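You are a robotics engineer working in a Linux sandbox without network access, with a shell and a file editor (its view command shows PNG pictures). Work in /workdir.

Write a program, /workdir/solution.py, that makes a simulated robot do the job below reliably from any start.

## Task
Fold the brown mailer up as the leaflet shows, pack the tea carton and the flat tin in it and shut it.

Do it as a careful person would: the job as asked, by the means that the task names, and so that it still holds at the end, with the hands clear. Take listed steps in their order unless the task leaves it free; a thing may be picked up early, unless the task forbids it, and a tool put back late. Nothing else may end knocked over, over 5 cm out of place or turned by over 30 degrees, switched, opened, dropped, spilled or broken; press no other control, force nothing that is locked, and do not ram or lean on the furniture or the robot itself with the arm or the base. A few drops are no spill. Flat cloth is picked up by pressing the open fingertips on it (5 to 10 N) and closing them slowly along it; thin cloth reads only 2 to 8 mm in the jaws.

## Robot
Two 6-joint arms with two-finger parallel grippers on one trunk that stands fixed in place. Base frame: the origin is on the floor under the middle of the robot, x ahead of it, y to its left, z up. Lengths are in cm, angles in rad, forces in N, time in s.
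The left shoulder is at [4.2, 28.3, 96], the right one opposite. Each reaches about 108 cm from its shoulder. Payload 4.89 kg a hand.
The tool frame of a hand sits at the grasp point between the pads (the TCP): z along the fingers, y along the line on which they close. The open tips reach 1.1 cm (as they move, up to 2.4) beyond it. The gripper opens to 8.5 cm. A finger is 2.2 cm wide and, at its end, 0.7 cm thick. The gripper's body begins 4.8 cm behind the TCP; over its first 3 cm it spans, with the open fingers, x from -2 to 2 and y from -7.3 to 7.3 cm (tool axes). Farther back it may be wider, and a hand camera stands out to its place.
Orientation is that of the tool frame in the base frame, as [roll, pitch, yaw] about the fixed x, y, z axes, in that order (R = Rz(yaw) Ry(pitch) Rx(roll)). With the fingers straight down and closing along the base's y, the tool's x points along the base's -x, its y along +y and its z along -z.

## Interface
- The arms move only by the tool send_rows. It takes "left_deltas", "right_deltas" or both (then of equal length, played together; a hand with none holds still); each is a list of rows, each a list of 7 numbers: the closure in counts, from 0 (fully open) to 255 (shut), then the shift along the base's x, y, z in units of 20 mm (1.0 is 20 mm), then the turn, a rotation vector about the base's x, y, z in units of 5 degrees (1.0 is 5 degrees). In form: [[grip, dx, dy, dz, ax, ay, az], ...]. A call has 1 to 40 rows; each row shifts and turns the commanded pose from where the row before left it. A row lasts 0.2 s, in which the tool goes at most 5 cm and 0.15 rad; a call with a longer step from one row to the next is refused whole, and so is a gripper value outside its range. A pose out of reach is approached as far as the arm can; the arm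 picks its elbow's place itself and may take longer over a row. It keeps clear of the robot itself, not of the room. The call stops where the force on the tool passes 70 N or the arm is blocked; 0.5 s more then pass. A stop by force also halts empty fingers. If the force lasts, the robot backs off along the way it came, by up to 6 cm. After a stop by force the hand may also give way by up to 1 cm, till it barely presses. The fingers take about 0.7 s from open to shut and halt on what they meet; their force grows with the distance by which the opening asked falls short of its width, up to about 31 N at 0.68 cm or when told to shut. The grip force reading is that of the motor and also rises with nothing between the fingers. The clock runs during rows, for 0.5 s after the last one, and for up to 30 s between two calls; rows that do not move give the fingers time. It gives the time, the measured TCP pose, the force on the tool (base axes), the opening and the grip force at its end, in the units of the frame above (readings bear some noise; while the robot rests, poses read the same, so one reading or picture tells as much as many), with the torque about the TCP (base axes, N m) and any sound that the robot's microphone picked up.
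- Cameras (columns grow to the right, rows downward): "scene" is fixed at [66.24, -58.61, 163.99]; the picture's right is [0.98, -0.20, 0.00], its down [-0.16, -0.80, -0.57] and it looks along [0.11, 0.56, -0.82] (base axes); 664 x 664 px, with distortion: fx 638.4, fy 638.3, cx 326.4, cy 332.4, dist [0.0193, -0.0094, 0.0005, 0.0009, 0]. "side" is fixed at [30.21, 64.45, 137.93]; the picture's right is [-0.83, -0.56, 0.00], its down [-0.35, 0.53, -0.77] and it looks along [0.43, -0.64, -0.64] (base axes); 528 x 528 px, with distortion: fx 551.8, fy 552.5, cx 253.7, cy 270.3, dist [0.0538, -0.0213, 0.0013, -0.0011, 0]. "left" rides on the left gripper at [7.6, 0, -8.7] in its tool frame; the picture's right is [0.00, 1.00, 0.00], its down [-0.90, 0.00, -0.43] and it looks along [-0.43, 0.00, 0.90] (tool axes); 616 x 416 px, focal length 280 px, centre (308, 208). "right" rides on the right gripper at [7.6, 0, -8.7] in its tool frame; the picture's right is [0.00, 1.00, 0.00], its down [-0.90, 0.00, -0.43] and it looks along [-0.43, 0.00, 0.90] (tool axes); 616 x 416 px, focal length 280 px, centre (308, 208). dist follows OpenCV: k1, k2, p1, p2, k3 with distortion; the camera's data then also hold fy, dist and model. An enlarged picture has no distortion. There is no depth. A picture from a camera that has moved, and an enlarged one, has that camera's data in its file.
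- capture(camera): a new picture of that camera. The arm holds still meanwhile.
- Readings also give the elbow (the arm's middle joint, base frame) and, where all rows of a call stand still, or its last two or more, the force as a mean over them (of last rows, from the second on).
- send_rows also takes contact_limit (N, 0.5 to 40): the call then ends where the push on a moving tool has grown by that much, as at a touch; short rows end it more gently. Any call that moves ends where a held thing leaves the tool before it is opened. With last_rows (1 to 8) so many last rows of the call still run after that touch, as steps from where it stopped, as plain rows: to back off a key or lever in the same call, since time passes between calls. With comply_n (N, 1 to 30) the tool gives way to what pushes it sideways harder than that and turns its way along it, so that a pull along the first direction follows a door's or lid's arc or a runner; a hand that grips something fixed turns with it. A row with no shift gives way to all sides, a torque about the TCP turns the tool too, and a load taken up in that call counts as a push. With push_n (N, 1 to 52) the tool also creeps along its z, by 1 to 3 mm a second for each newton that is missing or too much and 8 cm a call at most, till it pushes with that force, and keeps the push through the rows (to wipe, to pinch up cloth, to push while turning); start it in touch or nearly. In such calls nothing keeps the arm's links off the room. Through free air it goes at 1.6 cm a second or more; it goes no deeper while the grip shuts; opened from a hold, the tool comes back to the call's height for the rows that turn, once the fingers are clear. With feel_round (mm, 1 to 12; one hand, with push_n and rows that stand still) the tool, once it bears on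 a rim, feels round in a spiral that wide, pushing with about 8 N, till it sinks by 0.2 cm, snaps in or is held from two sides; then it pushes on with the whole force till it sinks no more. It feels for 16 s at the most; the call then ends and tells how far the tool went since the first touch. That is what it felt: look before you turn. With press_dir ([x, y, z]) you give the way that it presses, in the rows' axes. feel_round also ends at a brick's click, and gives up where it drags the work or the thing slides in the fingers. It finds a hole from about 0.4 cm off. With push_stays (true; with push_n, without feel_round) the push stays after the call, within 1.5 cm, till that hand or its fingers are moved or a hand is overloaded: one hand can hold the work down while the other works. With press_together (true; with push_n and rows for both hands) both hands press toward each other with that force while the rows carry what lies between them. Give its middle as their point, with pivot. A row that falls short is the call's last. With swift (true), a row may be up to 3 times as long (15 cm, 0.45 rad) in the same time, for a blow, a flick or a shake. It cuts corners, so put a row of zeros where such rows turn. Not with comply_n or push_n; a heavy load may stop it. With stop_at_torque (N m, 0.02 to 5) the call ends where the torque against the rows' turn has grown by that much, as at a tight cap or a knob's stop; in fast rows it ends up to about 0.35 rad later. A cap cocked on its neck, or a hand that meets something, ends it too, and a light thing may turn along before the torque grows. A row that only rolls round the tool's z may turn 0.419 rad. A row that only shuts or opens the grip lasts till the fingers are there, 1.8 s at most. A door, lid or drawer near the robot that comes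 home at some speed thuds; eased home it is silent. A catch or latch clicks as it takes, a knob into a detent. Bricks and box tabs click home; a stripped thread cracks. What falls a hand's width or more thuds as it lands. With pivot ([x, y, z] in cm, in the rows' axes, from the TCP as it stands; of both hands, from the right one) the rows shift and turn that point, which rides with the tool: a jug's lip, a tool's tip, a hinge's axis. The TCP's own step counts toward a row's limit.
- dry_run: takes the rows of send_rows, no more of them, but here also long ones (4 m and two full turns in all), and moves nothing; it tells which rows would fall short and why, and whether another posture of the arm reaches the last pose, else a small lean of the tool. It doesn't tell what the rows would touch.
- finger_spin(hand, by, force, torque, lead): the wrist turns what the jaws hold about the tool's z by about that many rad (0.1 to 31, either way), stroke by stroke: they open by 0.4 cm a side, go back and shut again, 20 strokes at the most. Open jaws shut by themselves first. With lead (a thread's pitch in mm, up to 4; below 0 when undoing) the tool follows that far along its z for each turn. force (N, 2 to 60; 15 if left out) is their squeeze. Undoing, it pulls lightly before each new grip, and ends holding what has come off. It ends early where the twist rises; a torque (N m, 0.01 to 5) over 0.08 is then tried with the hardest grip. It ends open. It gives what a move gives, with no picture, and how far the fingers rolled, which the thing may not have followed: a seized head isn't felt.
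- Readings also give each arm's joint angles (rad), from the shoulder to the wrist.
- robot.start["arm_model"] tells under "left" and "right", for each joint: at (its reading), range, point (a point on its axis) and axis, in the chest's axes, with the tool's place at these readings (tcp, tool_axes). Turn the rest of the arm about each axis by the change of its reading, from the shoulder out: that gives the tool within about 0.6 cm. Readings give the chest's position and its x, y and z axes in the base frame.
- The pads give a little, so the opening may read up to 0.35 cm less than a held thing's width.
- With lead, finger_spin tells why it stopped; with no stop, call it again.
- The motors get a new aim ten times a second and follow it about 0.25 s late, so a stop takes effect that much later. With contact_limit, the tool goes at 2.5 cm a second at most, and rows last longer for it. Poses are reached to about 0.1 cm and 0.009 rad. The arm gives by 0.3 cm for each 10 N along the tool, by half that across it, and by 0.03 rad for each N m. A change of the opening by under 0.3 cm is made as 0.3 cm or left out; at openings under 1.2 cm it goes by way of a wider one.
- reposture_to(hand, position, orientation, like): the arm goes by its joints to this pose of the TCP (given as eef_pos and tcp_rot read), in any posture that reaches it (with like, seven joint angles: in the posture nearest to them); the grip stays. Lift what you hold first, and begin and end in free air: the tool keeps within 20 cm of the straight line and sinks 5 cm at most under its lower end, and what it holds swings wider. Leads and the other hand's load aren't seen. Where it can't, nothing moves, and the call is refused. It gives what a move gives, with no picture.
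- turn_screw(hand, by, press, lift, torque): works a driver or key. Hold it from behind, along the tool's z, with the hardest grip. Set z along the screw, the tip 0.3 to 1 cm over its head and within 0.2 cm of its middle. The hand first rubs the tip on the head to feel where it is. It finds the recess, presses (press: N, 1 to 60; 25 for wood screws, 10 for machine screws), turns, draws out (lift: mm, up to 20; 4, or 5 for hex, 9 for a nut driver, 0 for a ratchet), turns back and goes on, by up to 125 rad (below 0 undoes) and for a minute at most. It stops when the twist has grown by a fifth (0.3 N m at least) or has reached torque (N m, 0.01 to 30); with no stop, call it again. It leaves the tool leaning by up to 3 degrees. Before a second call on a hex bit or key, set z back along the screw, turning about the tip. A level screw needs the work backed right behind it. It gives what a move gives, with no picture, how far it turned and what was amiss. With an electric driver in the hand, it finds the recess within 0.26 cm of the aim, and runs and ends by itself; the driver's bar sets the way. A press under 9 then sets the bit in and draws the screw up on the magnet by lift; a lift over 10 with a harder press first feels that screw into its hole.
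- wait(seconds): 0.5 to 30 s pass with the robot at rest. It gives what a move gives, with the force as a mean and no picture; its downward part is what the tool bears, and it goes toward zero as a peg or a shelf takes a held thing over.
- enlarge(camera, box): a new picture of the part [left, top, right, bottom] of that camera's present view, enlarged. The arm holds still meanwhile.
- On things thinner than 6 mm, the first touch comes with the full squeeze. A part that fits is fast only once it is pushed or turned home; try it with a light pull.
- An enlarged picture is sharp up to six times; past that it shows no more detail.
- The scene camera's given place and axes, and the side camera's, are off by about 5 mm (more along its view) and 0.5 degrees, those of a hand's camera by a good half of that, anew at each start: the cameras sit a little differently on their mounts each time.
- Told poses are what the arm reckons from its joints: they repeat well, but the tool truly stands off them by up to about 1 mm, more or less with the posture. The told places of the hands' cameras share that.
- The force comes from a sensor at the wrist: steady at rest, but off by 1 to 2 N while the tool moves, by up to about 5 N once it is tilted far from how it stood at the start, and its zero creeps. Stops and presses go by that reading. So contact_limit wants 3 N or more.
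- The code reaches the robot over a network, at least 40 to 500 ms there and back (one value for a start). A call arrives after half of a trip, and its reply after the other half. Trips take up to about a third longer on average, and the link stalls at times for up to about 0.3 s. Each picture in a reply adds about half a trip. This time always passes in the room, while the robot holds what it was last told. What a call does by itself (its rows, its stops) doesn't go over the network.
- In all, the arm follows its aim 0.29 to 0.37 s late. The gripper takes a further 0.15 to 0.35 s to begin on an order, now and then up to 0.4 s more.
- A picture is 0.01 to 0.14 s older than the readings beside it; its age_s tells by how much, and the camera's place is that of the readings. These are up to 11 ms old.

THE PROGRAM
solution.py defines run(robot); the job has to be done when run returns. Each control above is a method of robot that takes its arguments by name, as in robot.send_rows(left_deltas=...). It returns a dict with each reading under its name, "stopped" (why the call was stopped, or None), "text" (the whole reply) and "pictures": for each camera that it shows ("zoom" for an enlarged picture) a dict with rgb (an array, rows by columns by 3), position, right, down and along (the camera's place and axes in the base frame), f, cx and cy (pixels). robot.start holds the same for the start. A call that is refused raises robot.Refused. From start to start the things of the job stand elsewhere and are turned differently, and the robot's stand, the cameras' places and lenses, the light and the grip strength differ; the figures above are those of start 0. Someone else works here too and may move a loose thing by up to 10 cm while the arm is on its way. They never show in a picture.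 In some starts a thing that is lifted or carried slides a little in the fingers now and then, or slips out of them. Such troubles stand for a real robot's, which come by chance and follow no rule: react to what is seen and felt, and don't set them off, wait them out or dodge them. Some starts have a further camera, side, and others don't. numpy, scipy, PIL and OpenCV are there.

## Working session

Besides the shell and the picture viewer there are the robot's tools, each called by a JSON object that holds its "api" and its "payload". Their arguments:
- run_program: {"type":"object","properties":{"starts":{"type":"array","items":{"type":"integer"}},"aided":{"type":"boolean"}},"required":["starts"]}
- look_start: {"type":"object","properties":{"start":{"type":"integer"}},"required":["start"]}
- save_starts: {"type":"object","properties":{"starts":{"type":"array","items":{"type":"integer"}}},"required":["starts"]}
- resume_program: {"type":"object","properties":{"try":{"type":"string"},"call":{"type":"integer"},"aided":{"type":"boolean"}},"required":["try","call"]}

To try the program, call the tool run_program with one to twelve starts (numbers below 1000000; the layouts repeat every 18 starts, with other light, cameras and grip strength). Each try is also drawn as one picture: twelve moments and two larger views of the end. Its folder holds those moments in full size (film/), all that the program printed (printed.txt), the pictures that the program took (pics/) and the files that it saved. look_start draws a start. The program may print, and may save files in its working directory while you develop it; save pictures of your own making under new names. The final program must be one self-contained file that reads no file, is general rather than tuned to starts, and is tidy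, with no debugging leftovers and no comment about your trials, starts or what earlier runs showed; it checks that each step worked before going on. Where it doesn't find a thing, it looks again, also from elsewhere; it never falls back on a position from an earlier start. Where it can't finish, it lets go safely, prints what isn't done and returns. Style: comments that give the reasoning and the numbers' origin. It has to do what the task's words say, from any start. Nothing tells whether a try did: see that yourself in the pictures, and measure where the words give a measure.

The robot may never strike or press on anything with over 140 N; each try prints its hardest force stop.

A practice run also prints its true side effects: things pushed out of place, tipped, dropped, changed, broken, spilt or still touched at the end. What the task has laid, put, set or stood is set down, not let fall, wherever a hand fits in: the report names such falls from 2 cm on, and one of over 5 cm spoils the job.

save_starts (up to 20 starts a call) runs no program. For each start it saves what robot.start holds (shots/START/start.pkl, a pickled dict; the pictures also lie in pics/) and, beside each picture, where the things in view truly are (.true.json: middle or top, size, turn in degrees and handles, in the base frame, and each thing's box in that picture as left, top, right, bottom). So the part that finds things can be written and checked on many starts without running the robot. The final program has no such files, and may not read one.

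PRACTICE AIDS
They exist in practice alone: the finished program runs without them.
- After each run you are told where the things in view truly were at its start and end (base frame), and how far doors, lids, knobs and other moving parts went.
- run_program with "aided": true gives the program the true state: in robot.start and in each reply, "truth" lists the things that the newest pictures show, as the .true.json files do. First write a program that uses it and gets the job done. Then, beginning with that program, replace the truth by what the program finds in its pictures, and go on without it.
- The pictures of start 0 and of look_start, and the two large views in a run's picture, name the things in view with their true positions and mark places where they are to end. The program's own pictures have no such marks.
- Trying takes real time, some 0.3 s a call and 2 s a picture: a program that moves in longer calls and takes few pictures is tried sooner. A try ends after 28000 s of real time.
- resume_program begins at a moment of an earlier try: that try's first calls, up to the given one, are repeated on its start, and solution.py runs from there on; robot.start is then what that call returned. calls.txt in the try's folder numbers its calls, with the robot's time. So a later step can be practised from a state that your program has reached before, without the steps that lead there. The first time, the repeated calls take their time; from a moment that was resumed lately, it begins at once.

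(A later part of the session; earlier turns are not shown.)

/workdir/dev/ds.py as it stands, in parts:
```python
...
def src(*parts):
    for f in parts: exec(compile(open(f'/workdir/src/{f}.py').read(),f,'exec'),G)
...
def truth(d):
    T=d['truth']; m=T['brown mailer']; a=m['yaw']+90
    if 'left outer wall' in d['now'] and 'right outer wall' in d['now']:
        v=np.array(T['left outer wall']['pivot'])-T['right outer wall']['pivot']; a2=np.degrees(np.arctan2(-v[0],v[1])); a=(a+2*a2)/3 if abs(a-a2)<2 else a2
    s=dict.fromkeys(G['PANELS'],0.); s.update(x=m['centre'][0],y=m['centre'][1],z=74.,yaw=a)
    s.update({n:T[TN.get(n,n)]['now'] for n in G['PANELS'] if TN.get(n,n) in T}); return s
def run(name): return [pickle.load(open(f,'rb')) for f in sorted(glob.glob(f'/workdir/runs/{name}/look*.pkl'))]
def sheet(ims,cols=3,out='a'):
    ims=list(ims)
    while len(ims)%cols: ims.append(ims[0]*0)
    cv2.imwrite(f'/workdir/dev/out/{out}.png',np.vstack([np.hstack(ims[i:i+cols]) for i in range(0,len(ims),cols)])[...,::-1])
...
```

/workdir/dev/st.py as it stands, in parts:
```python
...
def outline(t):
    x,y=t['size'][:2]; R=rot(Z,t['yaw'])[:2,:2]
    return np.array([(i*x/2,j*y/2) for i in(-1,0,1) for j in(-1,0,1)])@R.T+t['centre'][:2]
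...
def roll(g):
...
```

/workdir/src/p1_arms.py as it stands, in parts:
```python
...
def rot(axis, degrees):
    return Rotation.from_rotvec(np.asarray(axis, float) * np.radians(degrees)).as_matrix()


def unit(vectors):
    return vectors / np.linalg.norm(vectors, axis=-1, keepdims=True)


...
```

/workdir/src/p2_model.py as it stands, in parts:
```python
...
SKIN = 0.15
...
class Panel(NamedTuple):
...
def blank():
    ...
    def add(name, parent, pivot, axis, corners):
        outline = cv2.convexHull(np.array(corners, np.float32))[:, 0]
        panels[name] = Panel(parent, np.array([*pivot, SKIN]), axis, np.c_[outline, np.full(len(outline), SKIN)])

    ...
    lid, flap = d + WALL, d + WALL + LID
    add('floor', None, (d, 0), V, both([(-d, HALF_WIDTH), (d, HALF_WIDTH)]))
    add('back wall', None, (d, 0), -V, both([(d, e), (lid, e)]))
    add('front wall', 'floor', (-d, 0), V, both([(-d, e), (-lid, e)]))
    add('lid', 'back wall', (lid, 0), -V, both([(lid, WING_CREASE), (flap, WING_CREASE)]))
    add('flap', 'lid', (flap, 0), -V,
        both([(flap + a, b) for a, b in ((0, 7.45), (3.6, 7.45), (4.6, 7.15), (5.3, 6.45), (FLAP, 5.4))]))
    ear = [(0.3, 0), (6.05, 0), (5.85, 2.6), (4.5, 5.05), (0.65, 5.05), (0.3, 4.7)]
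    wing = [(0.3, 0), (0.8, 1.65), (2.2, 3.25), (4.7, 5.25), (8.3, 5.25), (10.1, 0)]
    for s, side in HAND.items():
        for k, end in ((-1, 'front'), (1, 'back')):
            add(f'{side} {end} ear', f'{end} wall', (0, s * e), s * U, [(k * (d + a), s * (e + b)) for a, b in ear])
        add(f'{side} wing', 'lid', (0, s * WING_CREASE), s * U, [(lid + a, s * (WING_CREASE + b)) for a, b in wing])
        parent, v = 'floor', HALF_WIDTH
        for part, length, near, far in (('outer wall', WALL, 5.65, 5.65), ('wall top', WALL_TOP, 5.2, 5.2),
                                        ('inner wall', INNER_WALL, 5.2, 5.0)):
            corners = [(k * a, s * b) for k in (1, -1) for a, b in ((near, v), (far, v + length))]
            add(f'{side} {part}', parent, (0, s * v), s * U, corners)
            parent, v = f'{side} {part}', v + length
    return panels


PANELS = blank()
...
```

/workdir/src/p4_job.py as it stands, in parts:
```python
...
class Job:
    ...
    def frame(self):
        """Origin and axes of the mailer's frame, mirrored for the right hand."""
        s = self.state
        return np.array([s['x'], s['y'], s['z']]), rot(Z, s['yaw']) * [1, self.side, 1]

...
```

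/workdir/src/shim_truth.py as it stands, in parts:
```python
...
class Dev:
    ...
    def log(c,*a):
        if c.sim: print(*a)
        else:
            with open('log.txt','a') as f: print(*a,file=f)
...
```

View /workdir/dev/out/a.png

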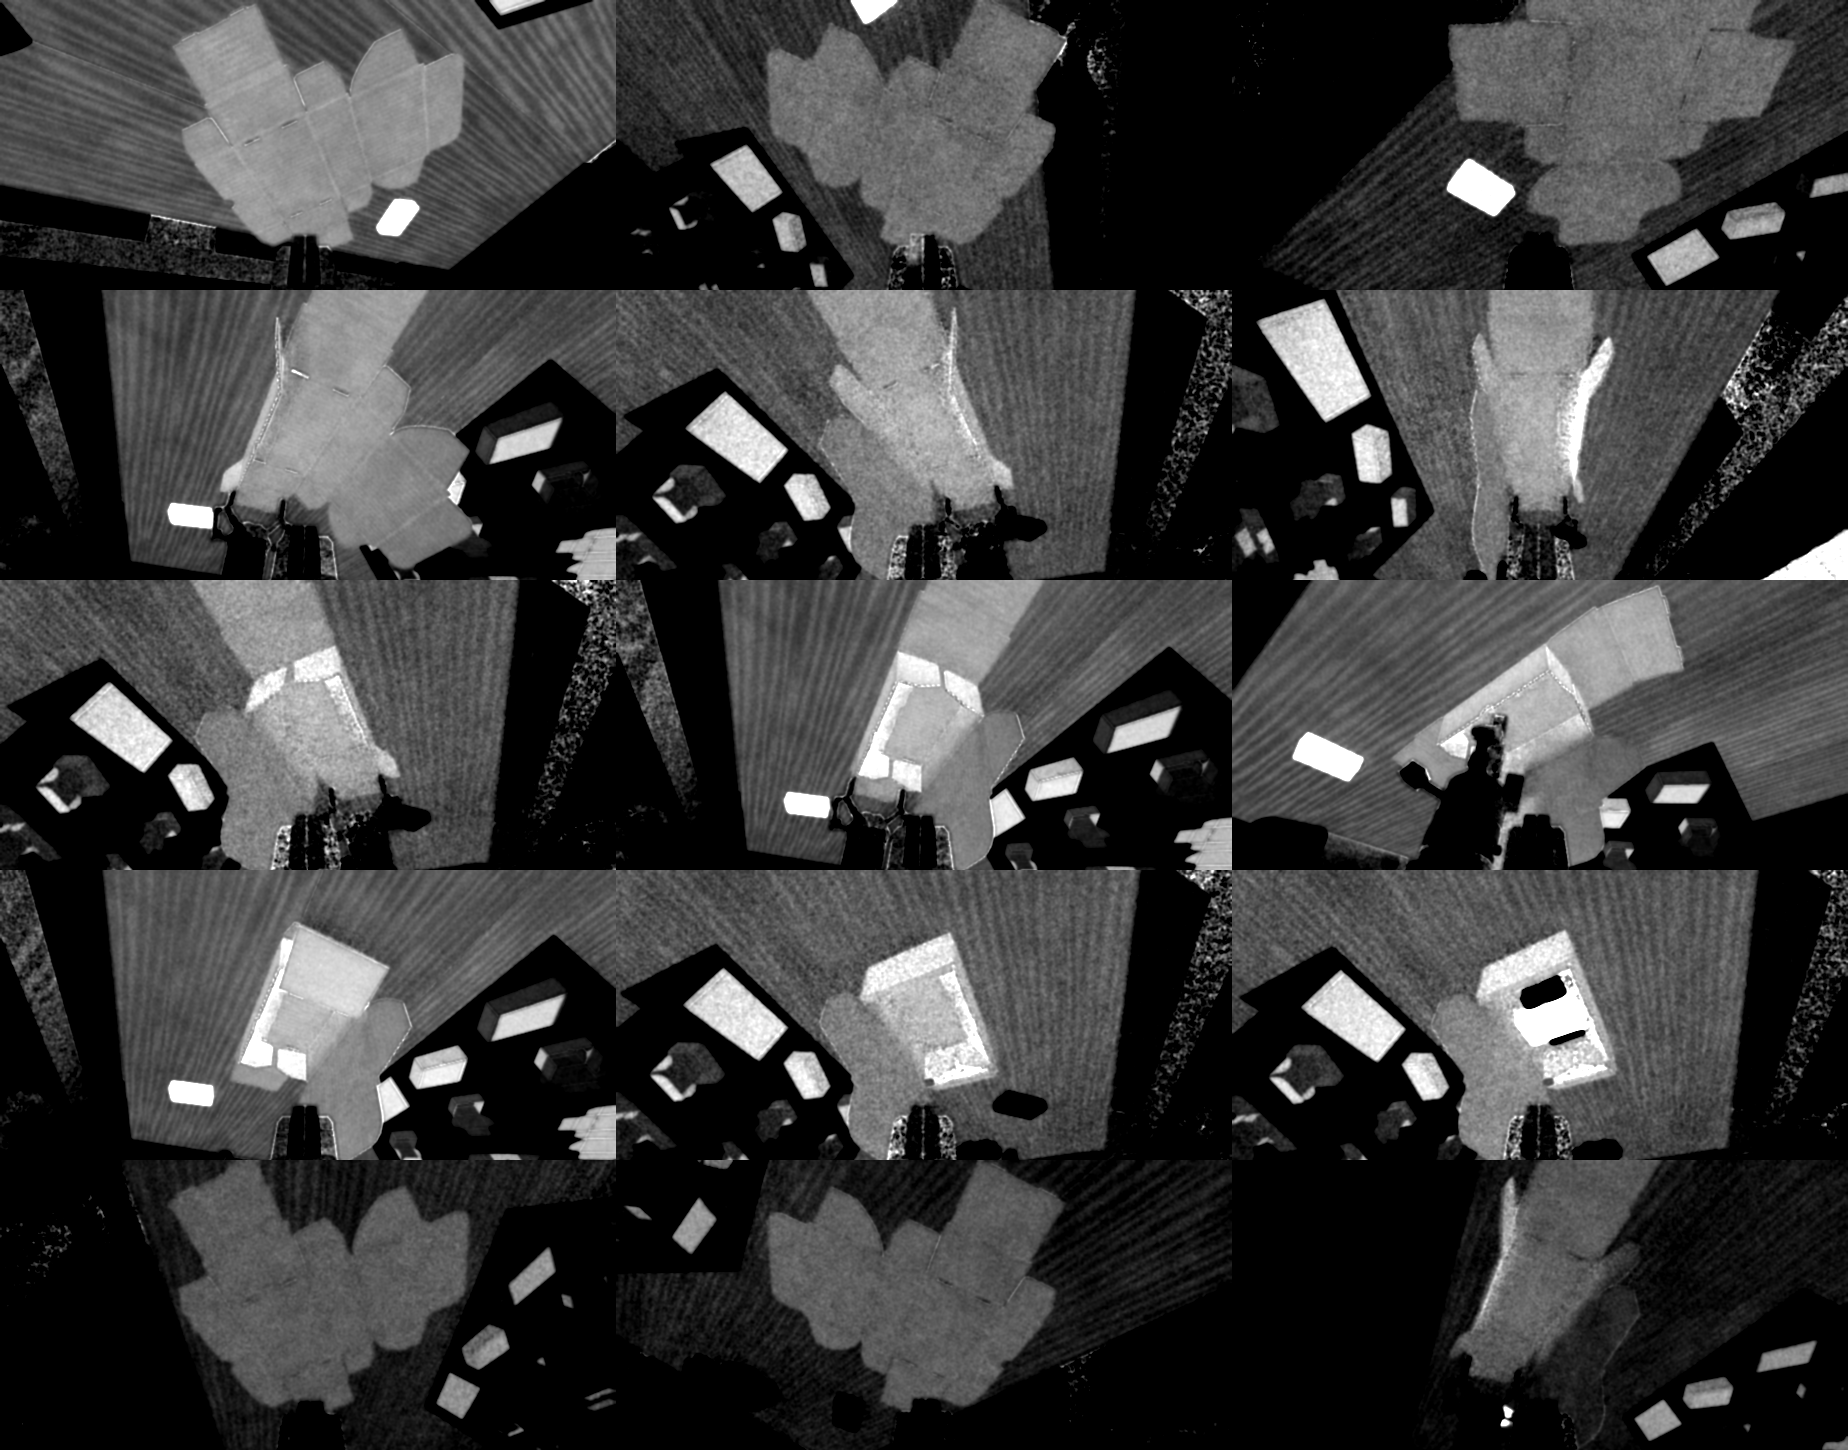

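View /workdir/dev/out/b.png

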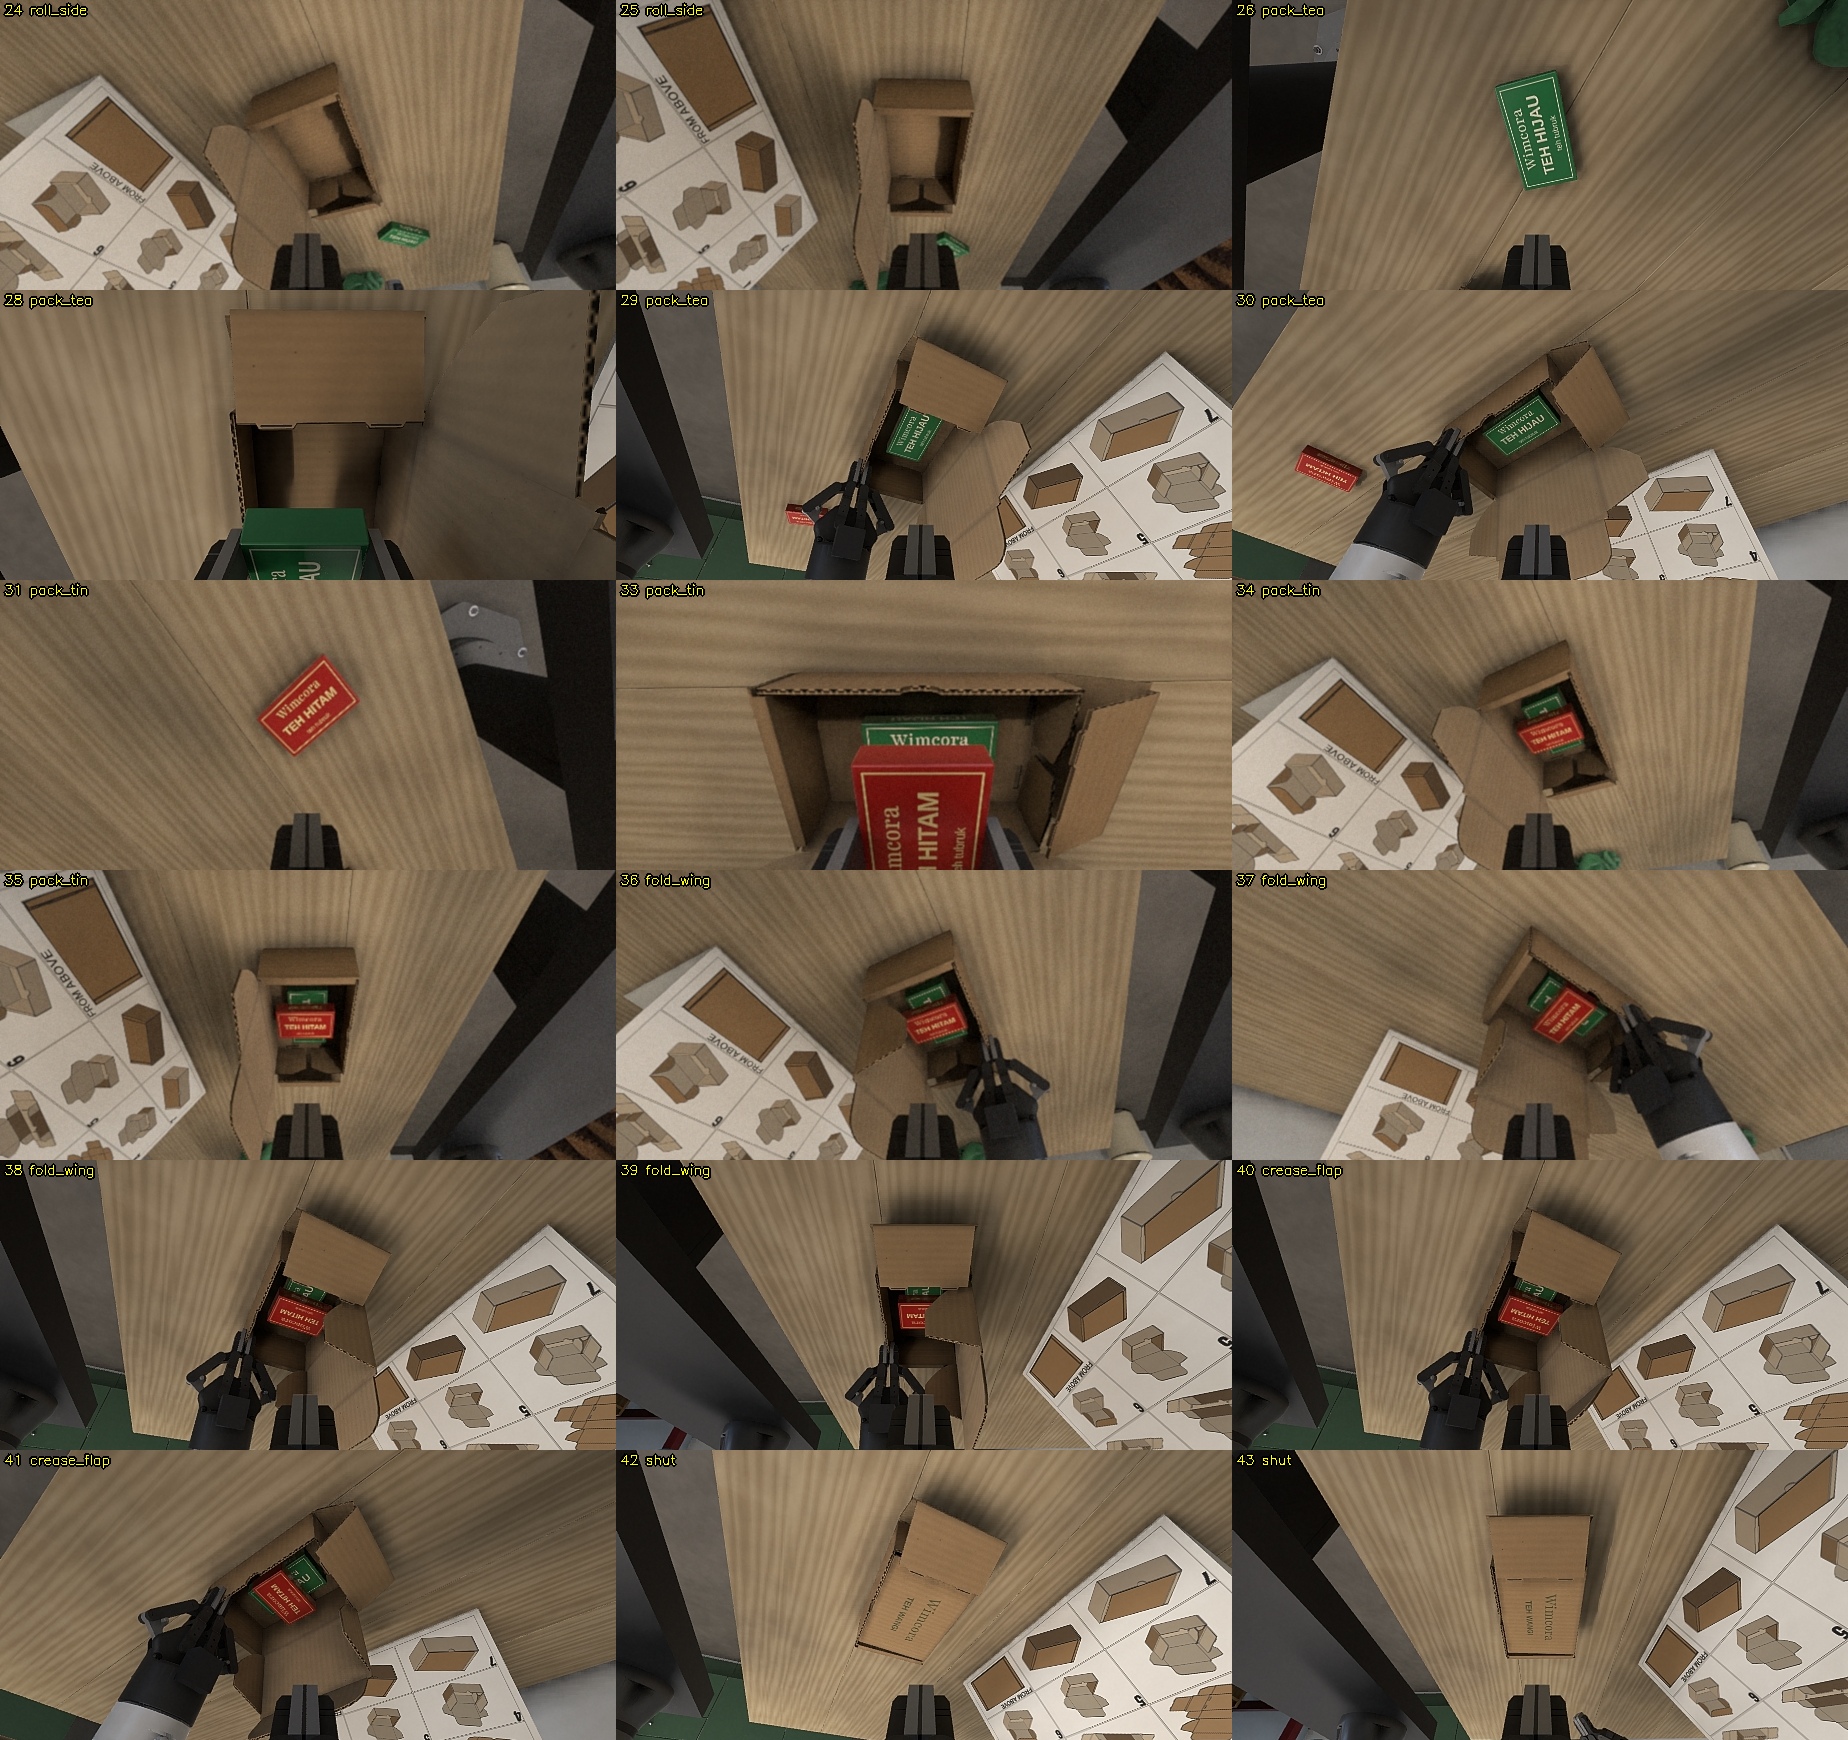

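```bash
cd /workdir/src; cat > p3_vision.py <<'E'
# ----------------------------------------------------------------------------------------- vision

# Card and table are about equally bright, but the card is redder: log(red / green) is 0.05 higher
# on its inner face and 0.1 on its outer one, in light and in shade.
REDDER = 0.05
PLACE = ('x', 'y', 'yaw')


def edge_spots():
    """Spots along all edges of the flat blank: their panel's number, place and outward direction."""
    spots = []
    for number, panel in enumerate(PANELS.values()):
        for a, b in zip(panel.outline, np.roll(panel.outline, -1, 0)):
            count = int(np.linalg.norm(b - a) / 0.7)
            spots += [(number, a + (b - a) * (i + 0.5) / count, np.cross(unit(b - a), Z)) for i in range(count)]
    return map(np.array, zip(*spots))


def slabs():
    """Each panel as planes (normal, offset) that bound it: inner face, outer face, cut edges."""
    planes = np.zeros((len(PANELS), 12, 4))
    planes[:, 0], planes[:, 1:] = (*Z, 2 * SKIN), (*-Z, 0)
    for row, panel in zip(planes, PANELS.values()):
        normals = np.cross(unit(np.roll(panel.outline, -1, 0) - panel.outline), Z)
        row[2:2 + len(normals)] = np.c_[normals, np.sum(normals * panel.outline, 1)]
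    return planes


SPOT_PANEL, SPOT_PLACE, SPOT_OUT = edge_spots()
SLABS = slabs()


def folded(state):
    """Rotation and shift that take each panel from the flat blank to its place in the base frame."""
    placed = {None: (rot(Z, state['yaw']), np.array([state['x'], state['y'], state['z']]))}
    for name, panel in PANELS.items():
        R, shift = placed[panel.parent]
        turn = rot(panel.axis, state[name])
        placed[name] = R @ turn, shift + R @ (panel.pivot - turn @ panel.pivot)
    return tuple(map(np.array, zip(*(placed[name] for name in PANELS))))


def spots_at(state, places, panels):
    R, shift = folded(state)
    return np.einsum('nij,nj->ni', R[panels], places) + shift[panels]


def first_hit(state, eye, rays):
    """Panel (-1 for none), face (0 inner, 1 outer, more for a cut edge) and depth that rays meet."""
    R, shift = folded(state)
    normals = np.einsum('pij,pkj->pki', R, SLABS[..., :3])
    room = SLABS[..., 3] - np.einsum('pki,pi->pk', normals, eye - shift)
    rate = np.einsum('ni,pki->npk', rays, normals, optimize=True) + 1e-9
    depth = room / rate
    entry = np.where(rate < 0, depth, 0)
    near = entry.max(2)
    near[near >= np.where(rate > 0, depth, np.inf).min(2)] = np.inf
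    panel, rows = near.argmin(1), np.arange(len(rays))
    return np.where(np.isfinite(near.min(1)), panel, -1), entry[rows, panel].argmax(1), near.min(1)


class Picture:
    """A camera's picture; mount holds the camera's true shift and turn from its told place."""

    def __init__(self, data, mount):
        self.told = np.array(data['position']), np.array([data['right'], data['down'], data['along']])
        self.f, self.centre, self.mount = data['f'], np.array([data['cx'], data['cy']]) - 0.5, mount
        rgb = cv2.GaussianBlur(data['rgb'].astype(np.float32), (0, 0), 0.7)
        red, green, blue = np.log(rgb + 2).transpose(2, 0, 1)
        self.redness, self.light = red - green, red
        # The grippers are black, and so is what lies beyond the picture's border.
        lit = cv2.GaussianBlur(rgb.max(2), (0, 0), 1.5) > 40
        self.usable = cv2.erode(lit.astype(np.float32), np.ones((5, 5)), borderValue=0)

    def camera(self):
        eye, axes = self.told
        return eye + self.mount[:3] @ axes, Rotation.from_rotvec(self.mount[3:], degrees=True).as_matrix() @ axes

    def project(self, points):
        eye, axes = self.camera()
        seen = (points - eye) @ axes.T
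        return self.centre + self.f * seen[..., :2] / np.maximum(seen[..., 2:], 1)

    def rays(self, pixels):
        return unit(np.c_[(pixels - self.centre) / self.f, np.ones(len(pixels))] @ self.camera()[1])


def sample(image, pixels):
    return map_coordinates(image, [pixels[..., 1], pixels[..., 0]], order=1)


class Edges:
    """The model's edges that a picture should show, and the steps in colour found across them."""

    def __init__(self, picture, state, names=PANELS):
        chosen = np.isin(SPOT_PANEL, [list(PANELS).index(name) for name in names])
        panel, place, out = SPOT_PANEL[chosen], SPOT_PLACE[chosen], SPOT_OUT[chosen]
        pixel, ahead, beyond, above = (picture.project(spots_at(state, place + 0.1 * d, panel))
                                       for d in (0, np.cross(Z, out), out, Z))
        along = unit(ahead - pixel)
        normal = along[:, ::-1] * (1, -1)
        normal *= np.sign(np.sum((beyond - pixel) * normal, 1))[:, None]
        # Of the two faces' edges it is the outermost one that makes the outline.
        place = place + SKIN * np.outer(np.sign(np.sum((above - pixel) * normal, 1)), Z)
        points = spots_at(state, place, panel)
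        pixel, eye = picture.project(points), picture.camera()[0]
        own, face, depth = first_hit(state, eye, picture.rays(pixel - 1.0 * normal))
        other, other_face, other_depth = first_hit(state, eye, picture.rays(pixel + 3.0 * normal))
        self.free = other < 0                     # the table or the room is behind the edge
        keep = (own == panel) & (self.free | (other_depth > np.linalg.norm(points - eye, axis=1) + 1))
        keep &= (np.linalg.norm(ahead - pixel, axis=1) > 0) & (sample(picture.usable, pixel) > 0.99)
        self.picture = picture
        self.panel, self.place, self.pixel, self.normal, self.along, self.free, self.face, self.other_face = (
            a[keep] for a in (panel, place, pixel, normal, along, self.free, face, other_face))

    def profile(self, image, reach):
        """The image across each edge, averaged along it."""
        across = np.arange(-reach, reach + 0.1, 0.5)
        grid = (self.pixel[:, None, None] + across[:, None, None] * self.normal[:, None, None]
                + np.arange(-2, 3)[:, None] * self.along[:, None, None])
        return across, sample(image, grid).mean(2)
E
cd ../dev; cat > v1.py <<'E'
from ds import *
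src('p3_vision'); globals().update(G)
def overlay(p,rgb,state,k=2,box=None):
    e=Edges(p,state); im=cv2.resize(rgb,None,fx=k,fy=k,interpolation=cv2.INTER_CUBIC)
    for q,f in zip(e.pixel,e.free): cv2.circle(im,tuple(np.round((q+.5)*k*8-4).astype(int).tolist()),10,(0,255,255) if f else (255,0,255),-1,cv2.LINE_AA,3)
    return im[:280*k,150*k:470*k]
if __name__=='__main__':
    D=run('020_start32'); ims=[]
    for i in(4,12,16,19,24,41):
        d=D[i]; t=time.time(); ims.append(overlay(Picture(d['picture'],np.zeros(6)),d['picture']['rgb'],truth(d))); print(time.time()-t)
    sheet(ims)
E
python v1.py
```

```text
0.048516035079956055
0.02037668228149414
0.020671606063842773
0.021210908889770508
0.022650480270385742
0.021081209182739258
```

View /workdir/dev/out/a.png

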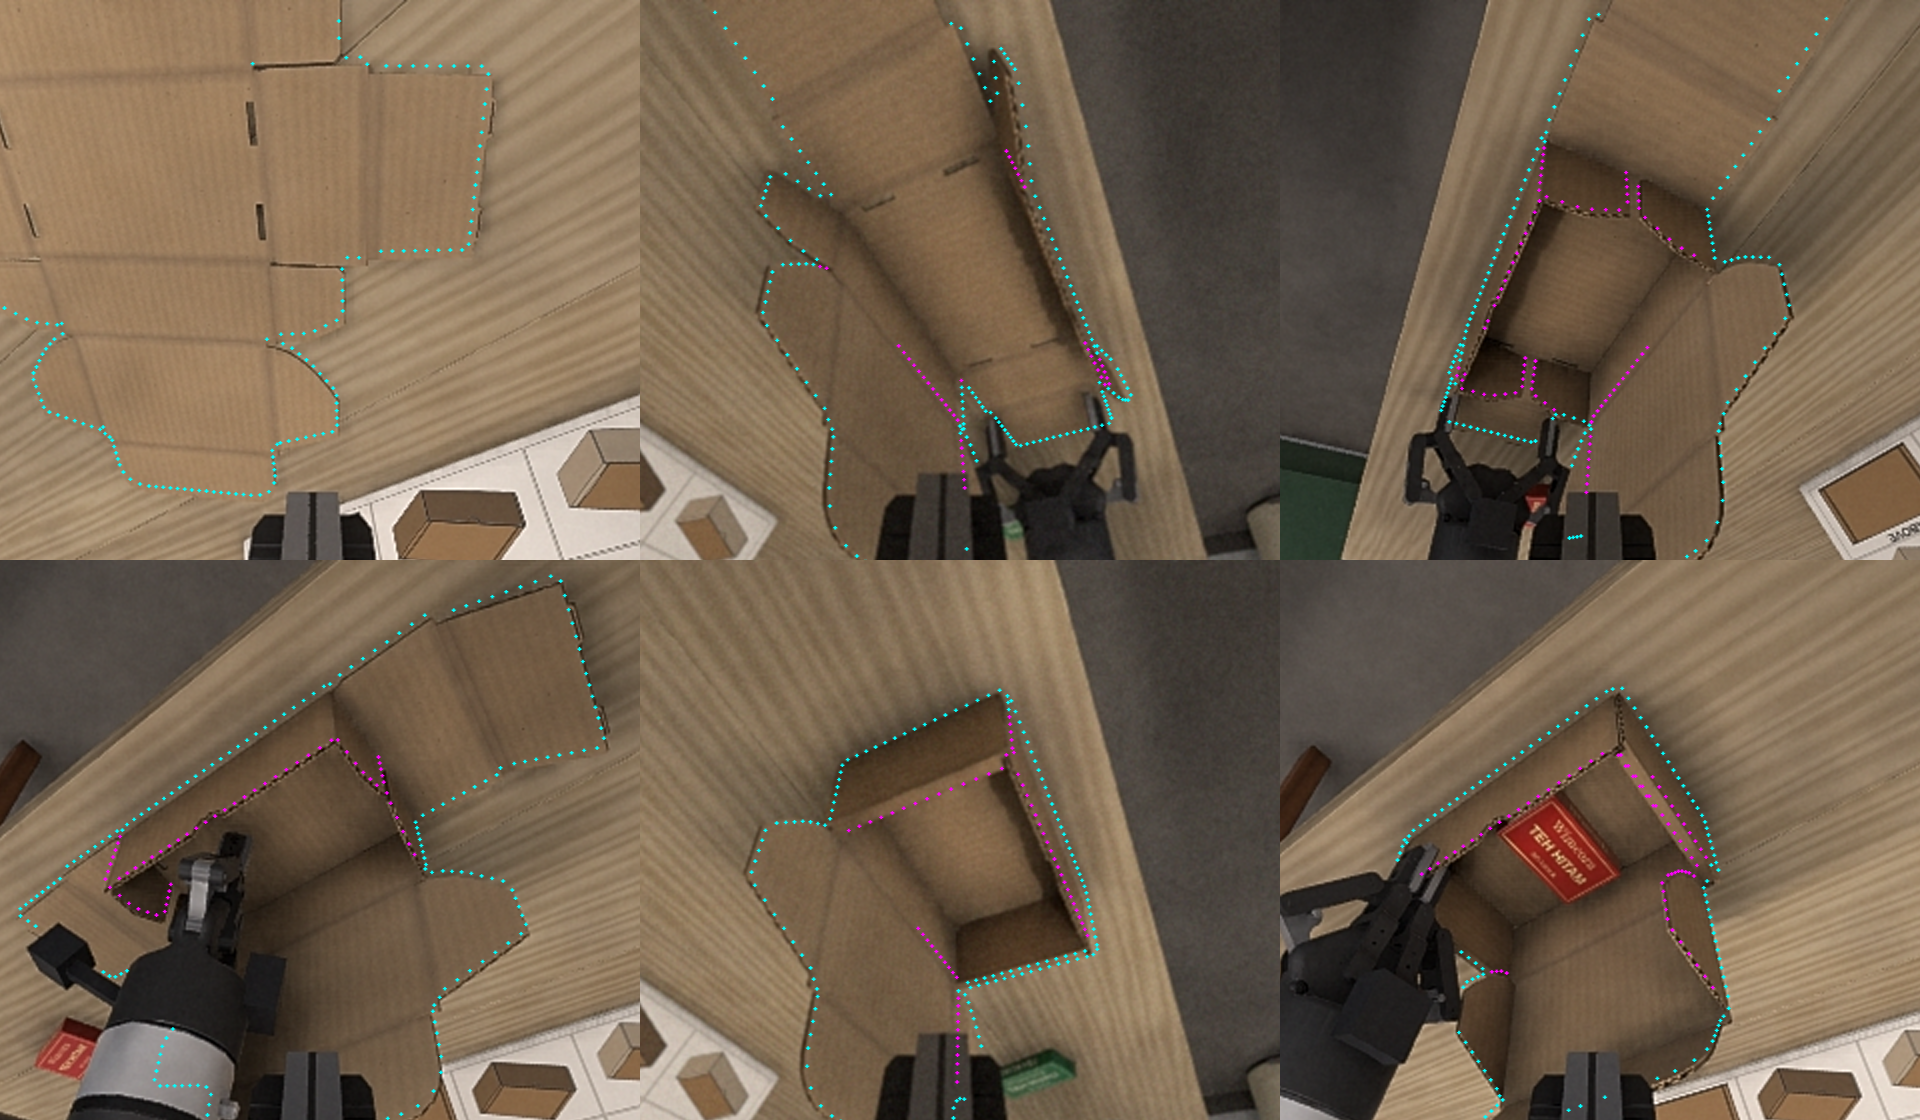

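```bash
cd /workdir/src; python - <<'E'
s=open('p3_vision.py').read()
i=s.index('class Edges:')
s=s[:i]+'''class Edges:
    """The edges of some panels that a picture should show, and the steps in colour across them."""

    def __init__(self, picture, state, names=PANELS):
        chosen = np.isin(SPOT_PANEL, [list(PANELS).index(name) for name in names])
        panel, place, out = SPOT_PANEL[chosen], SPOT_PLACE[chosen], SPOT_OUT[chosen]
        pixel, ahead, beyond, above = (picture.project(spots_at(state, place + 0.1 * d, panel))
                                       for d in (0, np.cross(Z, out), out, Z))
        along = unit(ahead - pixel)
        normal = along[:, ::-1] * (1, -1)
        normal *= np.sign(np.sum((beyond - pixel) * normal, 1))[:, None]
        # Of the two faces' edges it is the outermost one that makes the outline.
        place = place + SKIN * np.outer(np.sign(np.sum((above - pixel) * normal, 1)), Z)
        points = spots_at(state, place, panel)
        pixel, eye = picture.project(points), picture.camera()[0]
        keep = first_hit(state, eye, picture.rays(pixel - 0.7 * normal))[0] == panel
        free = np.ones(len(panel), bool)          # only table or room behind the edge
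        for distance in (0.7, 3):
            other, height = first_hit(state, eye, picture.rays(pixel + distance * normal), points)
            free &= other < 0
            keep &= (other < 0) | (height > 0.8)
        keep &= (sample(picture.usable, pixel) > 0.99) & (sample(picture.brown, pixel - 2 * normal) > 0.5)
        self.picture = picture
        self.panel, self.place, self.pixel, self.normal, self.along, self.free = (
            a[keep] for a in (panel, place, pixel, normal, along, free))

    def strength(self, reach):
        """Offsets across the edges in pixels, and how well each looks like the edge (1 is well)."""
        offsets = np.arange(-reach - 5, reach + 5.1, 0.5)
        grid = (self.pixel[:, None, None] + offsets[:, None, None] * self.normal[:, None, None]
                + np.arange(-2, 3)[:, None] * self.along[:, None, None])
        red, light = (-9 * gaussian_filter1d(sample(image, grid).mean(2), 2.5, order=1)[:, 10:-10]
                      for image in (self.picture.redness, self.picture.light))
        # Card in front of card differs mostly in brightness, either way round.
        return offsets[10:-10], np.where(self.free[:, None], red / REDDER, np.hypot(red / REDDER, light / 0.3))

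    def found(self, reach):
        """Each edge's likeliest offset and its weight."""
        offsets, strength = self.strength(reach)
        peak = (strength[:, 1:-1] > strength[:, :-2]) & (strength[:, 1:-1] >= strength[:, 2:])
        best = 1 + np.argmax(peak * np.minimum(strength[:, 1:-1], 1.2) * np.exp(-0.5 * (offsets[1:-1] / reach) ** 2), 1)
        a, b, c = (strength[np.arange(len(best)), best + k] for k in (-1, 0, 1))
        good = (b > a) & (b >= c) & (b > 0.25)
        offset = offsets[best] + 0.25 * (a - c) / np.where(good, a - 2 * b + c, np.inf)
        return offset, good * np.minimum(b, 1) * np.where(self.free, 1, 0.3)

    def shift(self, state):
        """How far the edges move across themselves in another state."""
        return np.sum((self.picture.project(spots_at(state, self.place, self.panel)) - self.pixel) * self.normal, 1)


def fit(pictures, state, unknowns, reaches=(7, 4, 3)):
    """Fits the model's edges to the pictures' and returns the share of its outline that is found.

    unknowns lists (container, key, spread): what may change, and by about how much.
    """
    def values():
        return np.array([box[key] for box, key, _ in unknowns])

    start, spread = values(), np.array([s for _, _, s in unknowns])
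    for reach in reaches:
        edges = [Edges(picture, state) for picture in pictures]
        offset, weight = map(np.concatenate, zip(*(e.found(reach) for e in edges)))
        columns = []
        for box, key, s in unknowns:
            box[key] += 0.01 * s
            columns.append(np.concatenate([e.shift(state) for e in edges]) / 0.01)
            box[key] -= 0.01 * s
        J, step = np.array(columns).T, np.zeros(len(unknowns))
        for scale in np.geomspace(reach, 0.8, 8):
            # Neighbouring spots share their errors, so each counts as a fifth of a reading to a pixel.
            w = 0.2 * weight / (1 + ((offset - J @ step) / scale) ** 2) ** 2
            step = np.linalg.solve(J.T * w @ J + np.eye(len(step)), J.T * w @ offset + (start - values()) / spread)
        for (box, key, s), change in zip(unknowns, step):
            box[key] += change * s
    free = np.concatenate([e.free for e in edges])
    return np.sum(free & (weight > 0) & (np.abs(offset - J @ step) < 1.5)) / max(free.sum(), 60)
'''
s=s.replace('''def first_hit(state, eye, rays):
    """Panel (-1 for none), face (0 inner, 1 outer, more for a cut edge) and depth that rays meet."""''','''def first_hit(state, eye, rays, points=0):
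    """The panel that each ray meets first (-1 for none), and a point's height over the face met."""''')
s=s.replace('''    return np.where(np.isfinite(near.min(1)), panel, -1), entry[rows, panel].argmax(1), near.min(1)''','''    face = entry[rows, panel].argmax(1)
    height = np.sum(normals[panel, face] * (points - eye), 1) - room[panel, face]
    return np.where(np.isfinite(near.min(1)), panel, -1), height''')
s=s.replace('''        # The grippers are black''','''        self.brown = (red - blue > 0.3).astype(np.float32)
        # The grippers are black''')
open('p3_vision.py','w').write(s)
E
cd ../dev; cat > v2.py <<'E'
from v1 import *
def calib(D,verbose=True):
    M={'left':np.zeros(6),'right':np.zeros(6)}; T=truth(D[0]); s=dict(T)
    P=[Picture(d['picture'],M[d['hand']]) for d in D[:6]]
    un=[(s,'x',1),(s,'y',1),(s,'yaw',2),(s,'z',.03)]+[(m,i,.3) for m in M.values() for i in range(6)]
    t=time.time(); q=fit(P,s,un,(7,4,3,3))
    if verbose: print('q%.2f'%q,np.array([s[k]-T[k] for k in('x','y','z','yaw')]),M['left'],M['right'],'%.1fs'%(time.time()-t))
    return M,s,P
if __name__=='__main__':
    R={}
    for r in (0,8,20,27,31,32):
        D=run(f'020_start{r}'); M,s,P=calib(D)
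        for p in P:
            e=Edges(p,s); o,w=e.found(4); pts=spots_at(s,e.place,e.panel)
            # offset in cm along the outward direction
            for k in np.nonzero(w>.3)[0]:
                j=np.argmin(np.linalg.norm(SPOT_PLACE[:,:2]-e.place[k,:2],axis=1)+9*(SPOT_PANEL!=e.panel[k]))
                q=p.project(spots_at(s,np.array([e.place[k],e.place[k]+.1*SPOT_OUT[j]]),np.array([e.panel[k]]*2))); sc=(q[1]-q[0])@e.normal[k]*10
                R.setdefault((round(SPOT_PLACE[j,0],1),round(abs(SPOT_PLACE[j,1]),1)),[]).append(o[k]/sc)
        b=[np.median((lambda L:L[...,0]-L[...,2])(np.log(d['picture']['rgb']+2.))[tuple(np.round(p.project(np.array([s['x'],s['y'],74.]))[::-1]).astype(int).clip(0,400))]) for p,d in zip(P[2:4],D[2:4])]; print('   R/B',np.round(b,2))
    im=np.full((520,900,3),255,np.uint8); px=lambda u,v:(int(280+u*21),int(500-v*21))
    for pan in PANELS.values(): cv2.polylines(im,[np.array([px(u,v) for u,v,_ in pan.outline])],True,(200,200,200))
    im=cv2.resize(im,None,fx=2,fy=2)
    for (u,v),x in R.items():
        if len(x)>5: m=np.median(x); cv2.putText(im,'%d'%round(m*100),tuple(np.array(px(u,v))*2-(8,-4)),0,.42,(255,0,0) if m>.06 else (0,0,255) if m<-.06 else (0,0,0),1)
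    sheet([im],1)
E
python v2.py
```

```text
q0.83 [ 0.04 -0.08  0.    0.32] [-0.01  0.07  0.51  0.14  0.07 -0.24] [ 0.04 -0.16  0.05 -0.13  0.07  0.27] 0.3s
   R/B [0.52 0.57]
q0.89 [-0.05 -0.    0.01  0.13] [-0.1  -0.04  0.78 -0.02 -0.03 -0.02] [-0.14 -0.02  0.39  0.06  0.16  0.15] 0.3s
   R/B [0.36 0.37]
q0.84 [-0.05  0.11 -0.   -0.11] [-0.07  0.   -0.05  0.2   0.05 -0.17] [-0.02  0.33  0.48  0.26 -0.01  0.1 ] 0.3s
   R/B [0.54 0.56]
q0.87 [ 0.07 -0.02  0.   -0.14] [-0.13 -0.05  0.35 -0.13  0.08  0.07] [-0.03  0.19  0.34  0.17  0.13 -0.01] 0.3s
   R/B [0.53 0.52]
q0.81 [-0.17 -0.04 -0.    0.18] [-0.28  0.01  0.46  0.06  0.07 -0.39] [-0.11  0.08  0.18 -0.04 -0.01  0.26] 0.3s
   R/B [0.4  0.52]
q0.86 [ 0.09  0.02  0.   -0.15] [-0.03 -0.32  0.29 -0.15  0.05 -0.1 ] [ 0.18  0.08  0.06 -0.14 -0.28 -0.1 ] 0.3s
   R/B [0.5  0.55]
```

View /workdir/dev/out/a.png

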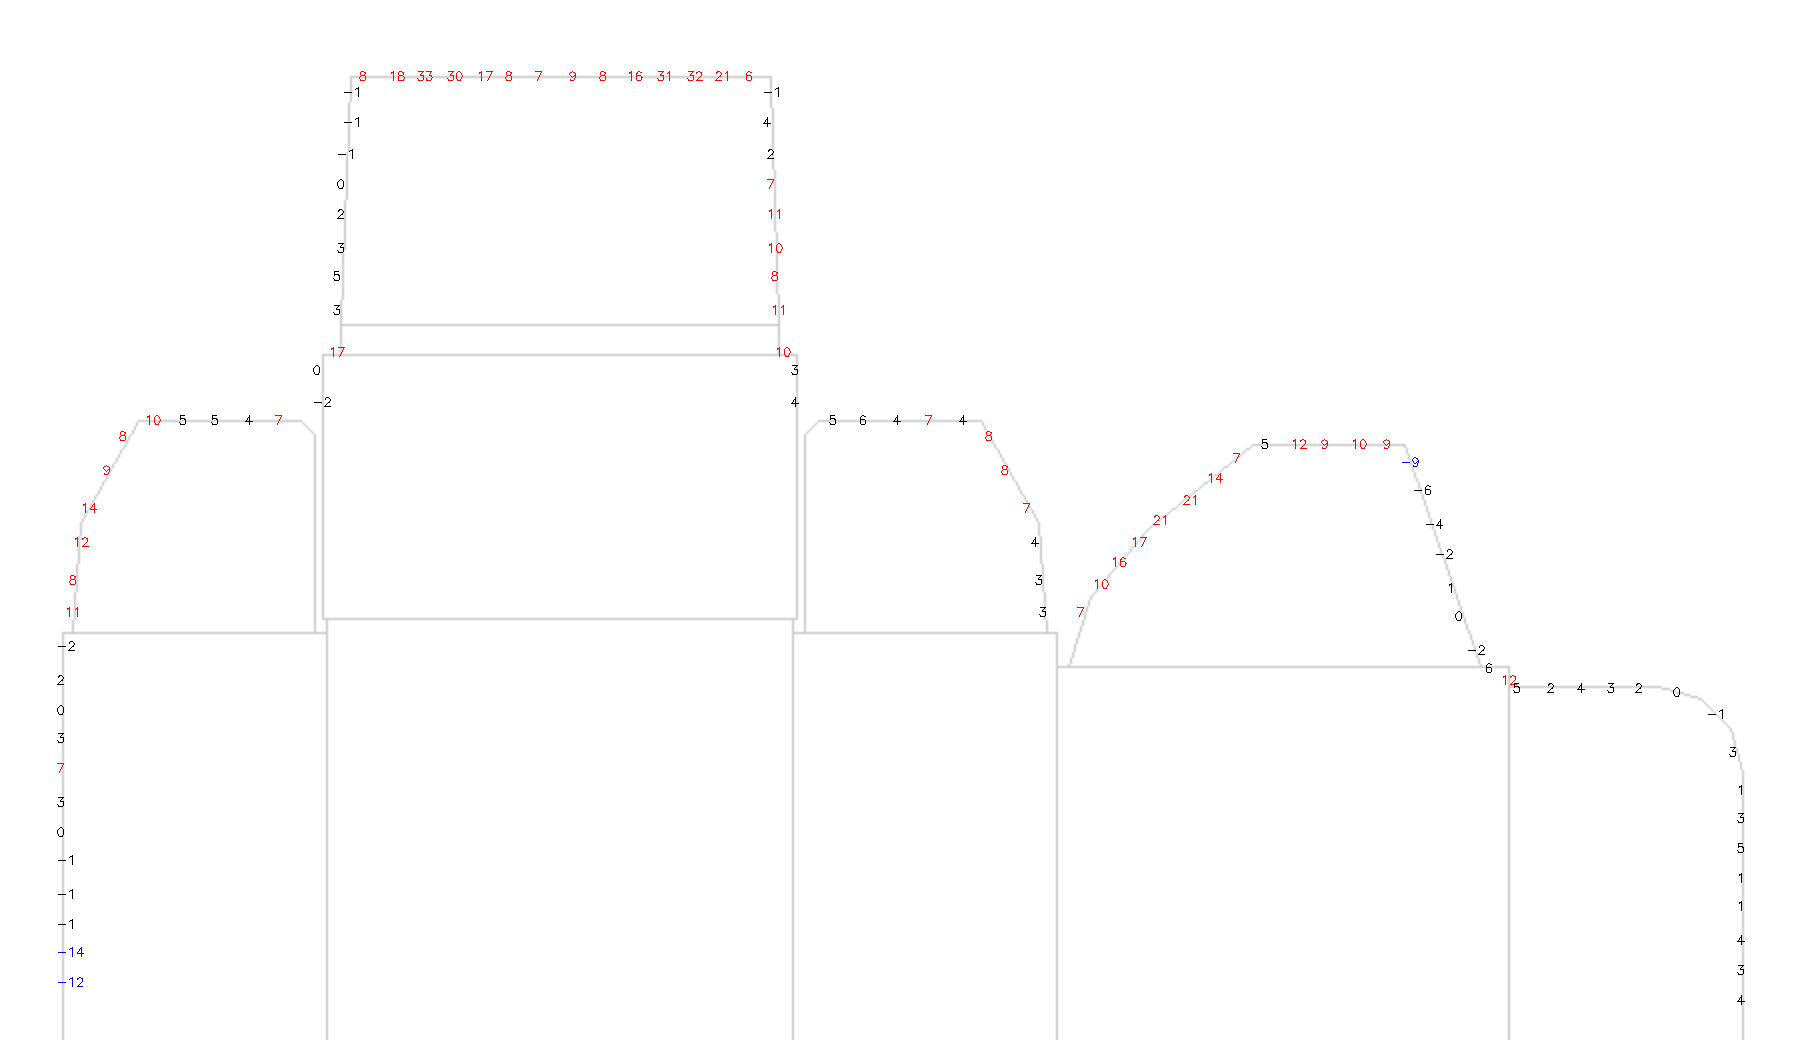

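```bash
cd /workdir/src; python - <<'E'
s=open('p2_model.py').read()
s=s.replace("""            parent, v = f'{side} {part}', v + length
""","""            parent, v = f'{side} {part}', v + length
        for k, end in ((-1, 'front'), (1, 'back')):
            add(f'{side} {end} tab', parent, (0, s * v), s * U, [(k * a, s * (v + b)) for a in (1.9, 3.8) for b in (0, 0.28)])
""")
s=s.replace("wing = [(0.3, 0), (0.8, 1.65), (2.2, 3.25), (4.7, 5.25), (8.3, 5.25), (10.1, 0)]","wing = [(0.3, 0), (0.75, 1.65), (2.1, 3.35), (3.3, 4.35), (4.7, 5.28), (8.15, 5.28), (10.1, 0)]")
open('p2_model.py','w').write(s)
s=open('p3_vision.py').read()
s=s.replace("""        keep &= (sample(picture.usable, pixel) > 0.99) & (sample(picture.brown, pixel - 2 * normal) > 0.5)
""","""        keep &= sample(picture.usable, pixel) > 0.99
        if keep.any():                            # the other arm is grey, white or blue
            brown = sample(picture.brownness, pixel - 2 * normal)
            keep &= brown > np.median(brown[keep]) - 0.25
""")
s=s.replace("""        self.redness, self.light = red - green, red
        self.brown = (red - blue > 0.3).astype(np.float32)
""","""        self.redness, self.brownness, self.light = red - green, red - blue, red
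""")
s=s.replace("Rotation.from_rotvec(self.mount[3:], degrees=True)","Rotation.from_rotvec(self.mount[3:6], degrees=True)")
s=s.replace("""        return np.sum((self.picture.project(spots_at(state, self.place, self.panel)) - self.pixel) * self.normal, 1)""","""        return np.sum((self.picture.project(spots_at(state, self.place, self.panel)) - self.pixel) * self.normal, 1)+self.picture.mount[6]-self.halo""")
s=s.replace("""        self.picture = picture
        self.panel""","""        self.picture = picture; self.halo=picture.mount[6]
        self.panel""")
s=s.replace("return offset, good","return offset-self.halo, good")
open('p3_vision.py','w').write(s)
E
cd ../dev; sed -i 's/np.zeros(6)/np.zeros(7)/g; s/for i in range(6)\]/for i in range(6)]+[(m,6,1) for m in M.values()]/' v2.py v1.py; python v2.py | grep -v R/B
```

```text
q0.90 [ 0.06 -0.06 -0.    0.4 ] [-0.12  0.04  0.37  0.18 -0.01 -0.15  0.52] [ 0.1  -0.18 -0.06 -0.02  0.1   0.31  0.42] 0.3s
q0.92 [-0.02 -0.02  0.01  0.14] [-0.12 -0.07  0.62  0.08 -0.05  0.02  0.5 ] [-0.08 -0.06  0.27  0.12  0.22  0.1   0.44] 0.3s
q0.88 [-0.07  0.08 -0.01 -0.17] [-0.01  0.01 -0.22  0.22  0.1  -0.16  0.42] [0.01 0.32 0.33 0.3  0.05 0.05 0.4 ] 0.3s
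q0.92 [ 0.07 -0.03 -0.   -0.06] [-0.19 -0.06  0.2  -0.08  0.02  0.1   0.43] [-0.04  0.14  0.22  0.27  0.11  0.    0.38] 0.3s
q0.85 [-0.16 -0.05 -0.    0.18] [-0.22  0.11  0.33 -0.    0.12 -0.41  0.58] [-0.06  0.08  0.02  0.01  0.06  0.26  0.41] 0.3s
q0.91 [ 0.11  0.   -0.   -0.08] [-0.02 -0.34  0.14 -0.1   0.05 -0.03  0.46] [ 0.23  0.06 -0.1  -0.05 -0.23 -0.09  0.47] 0.3s
```

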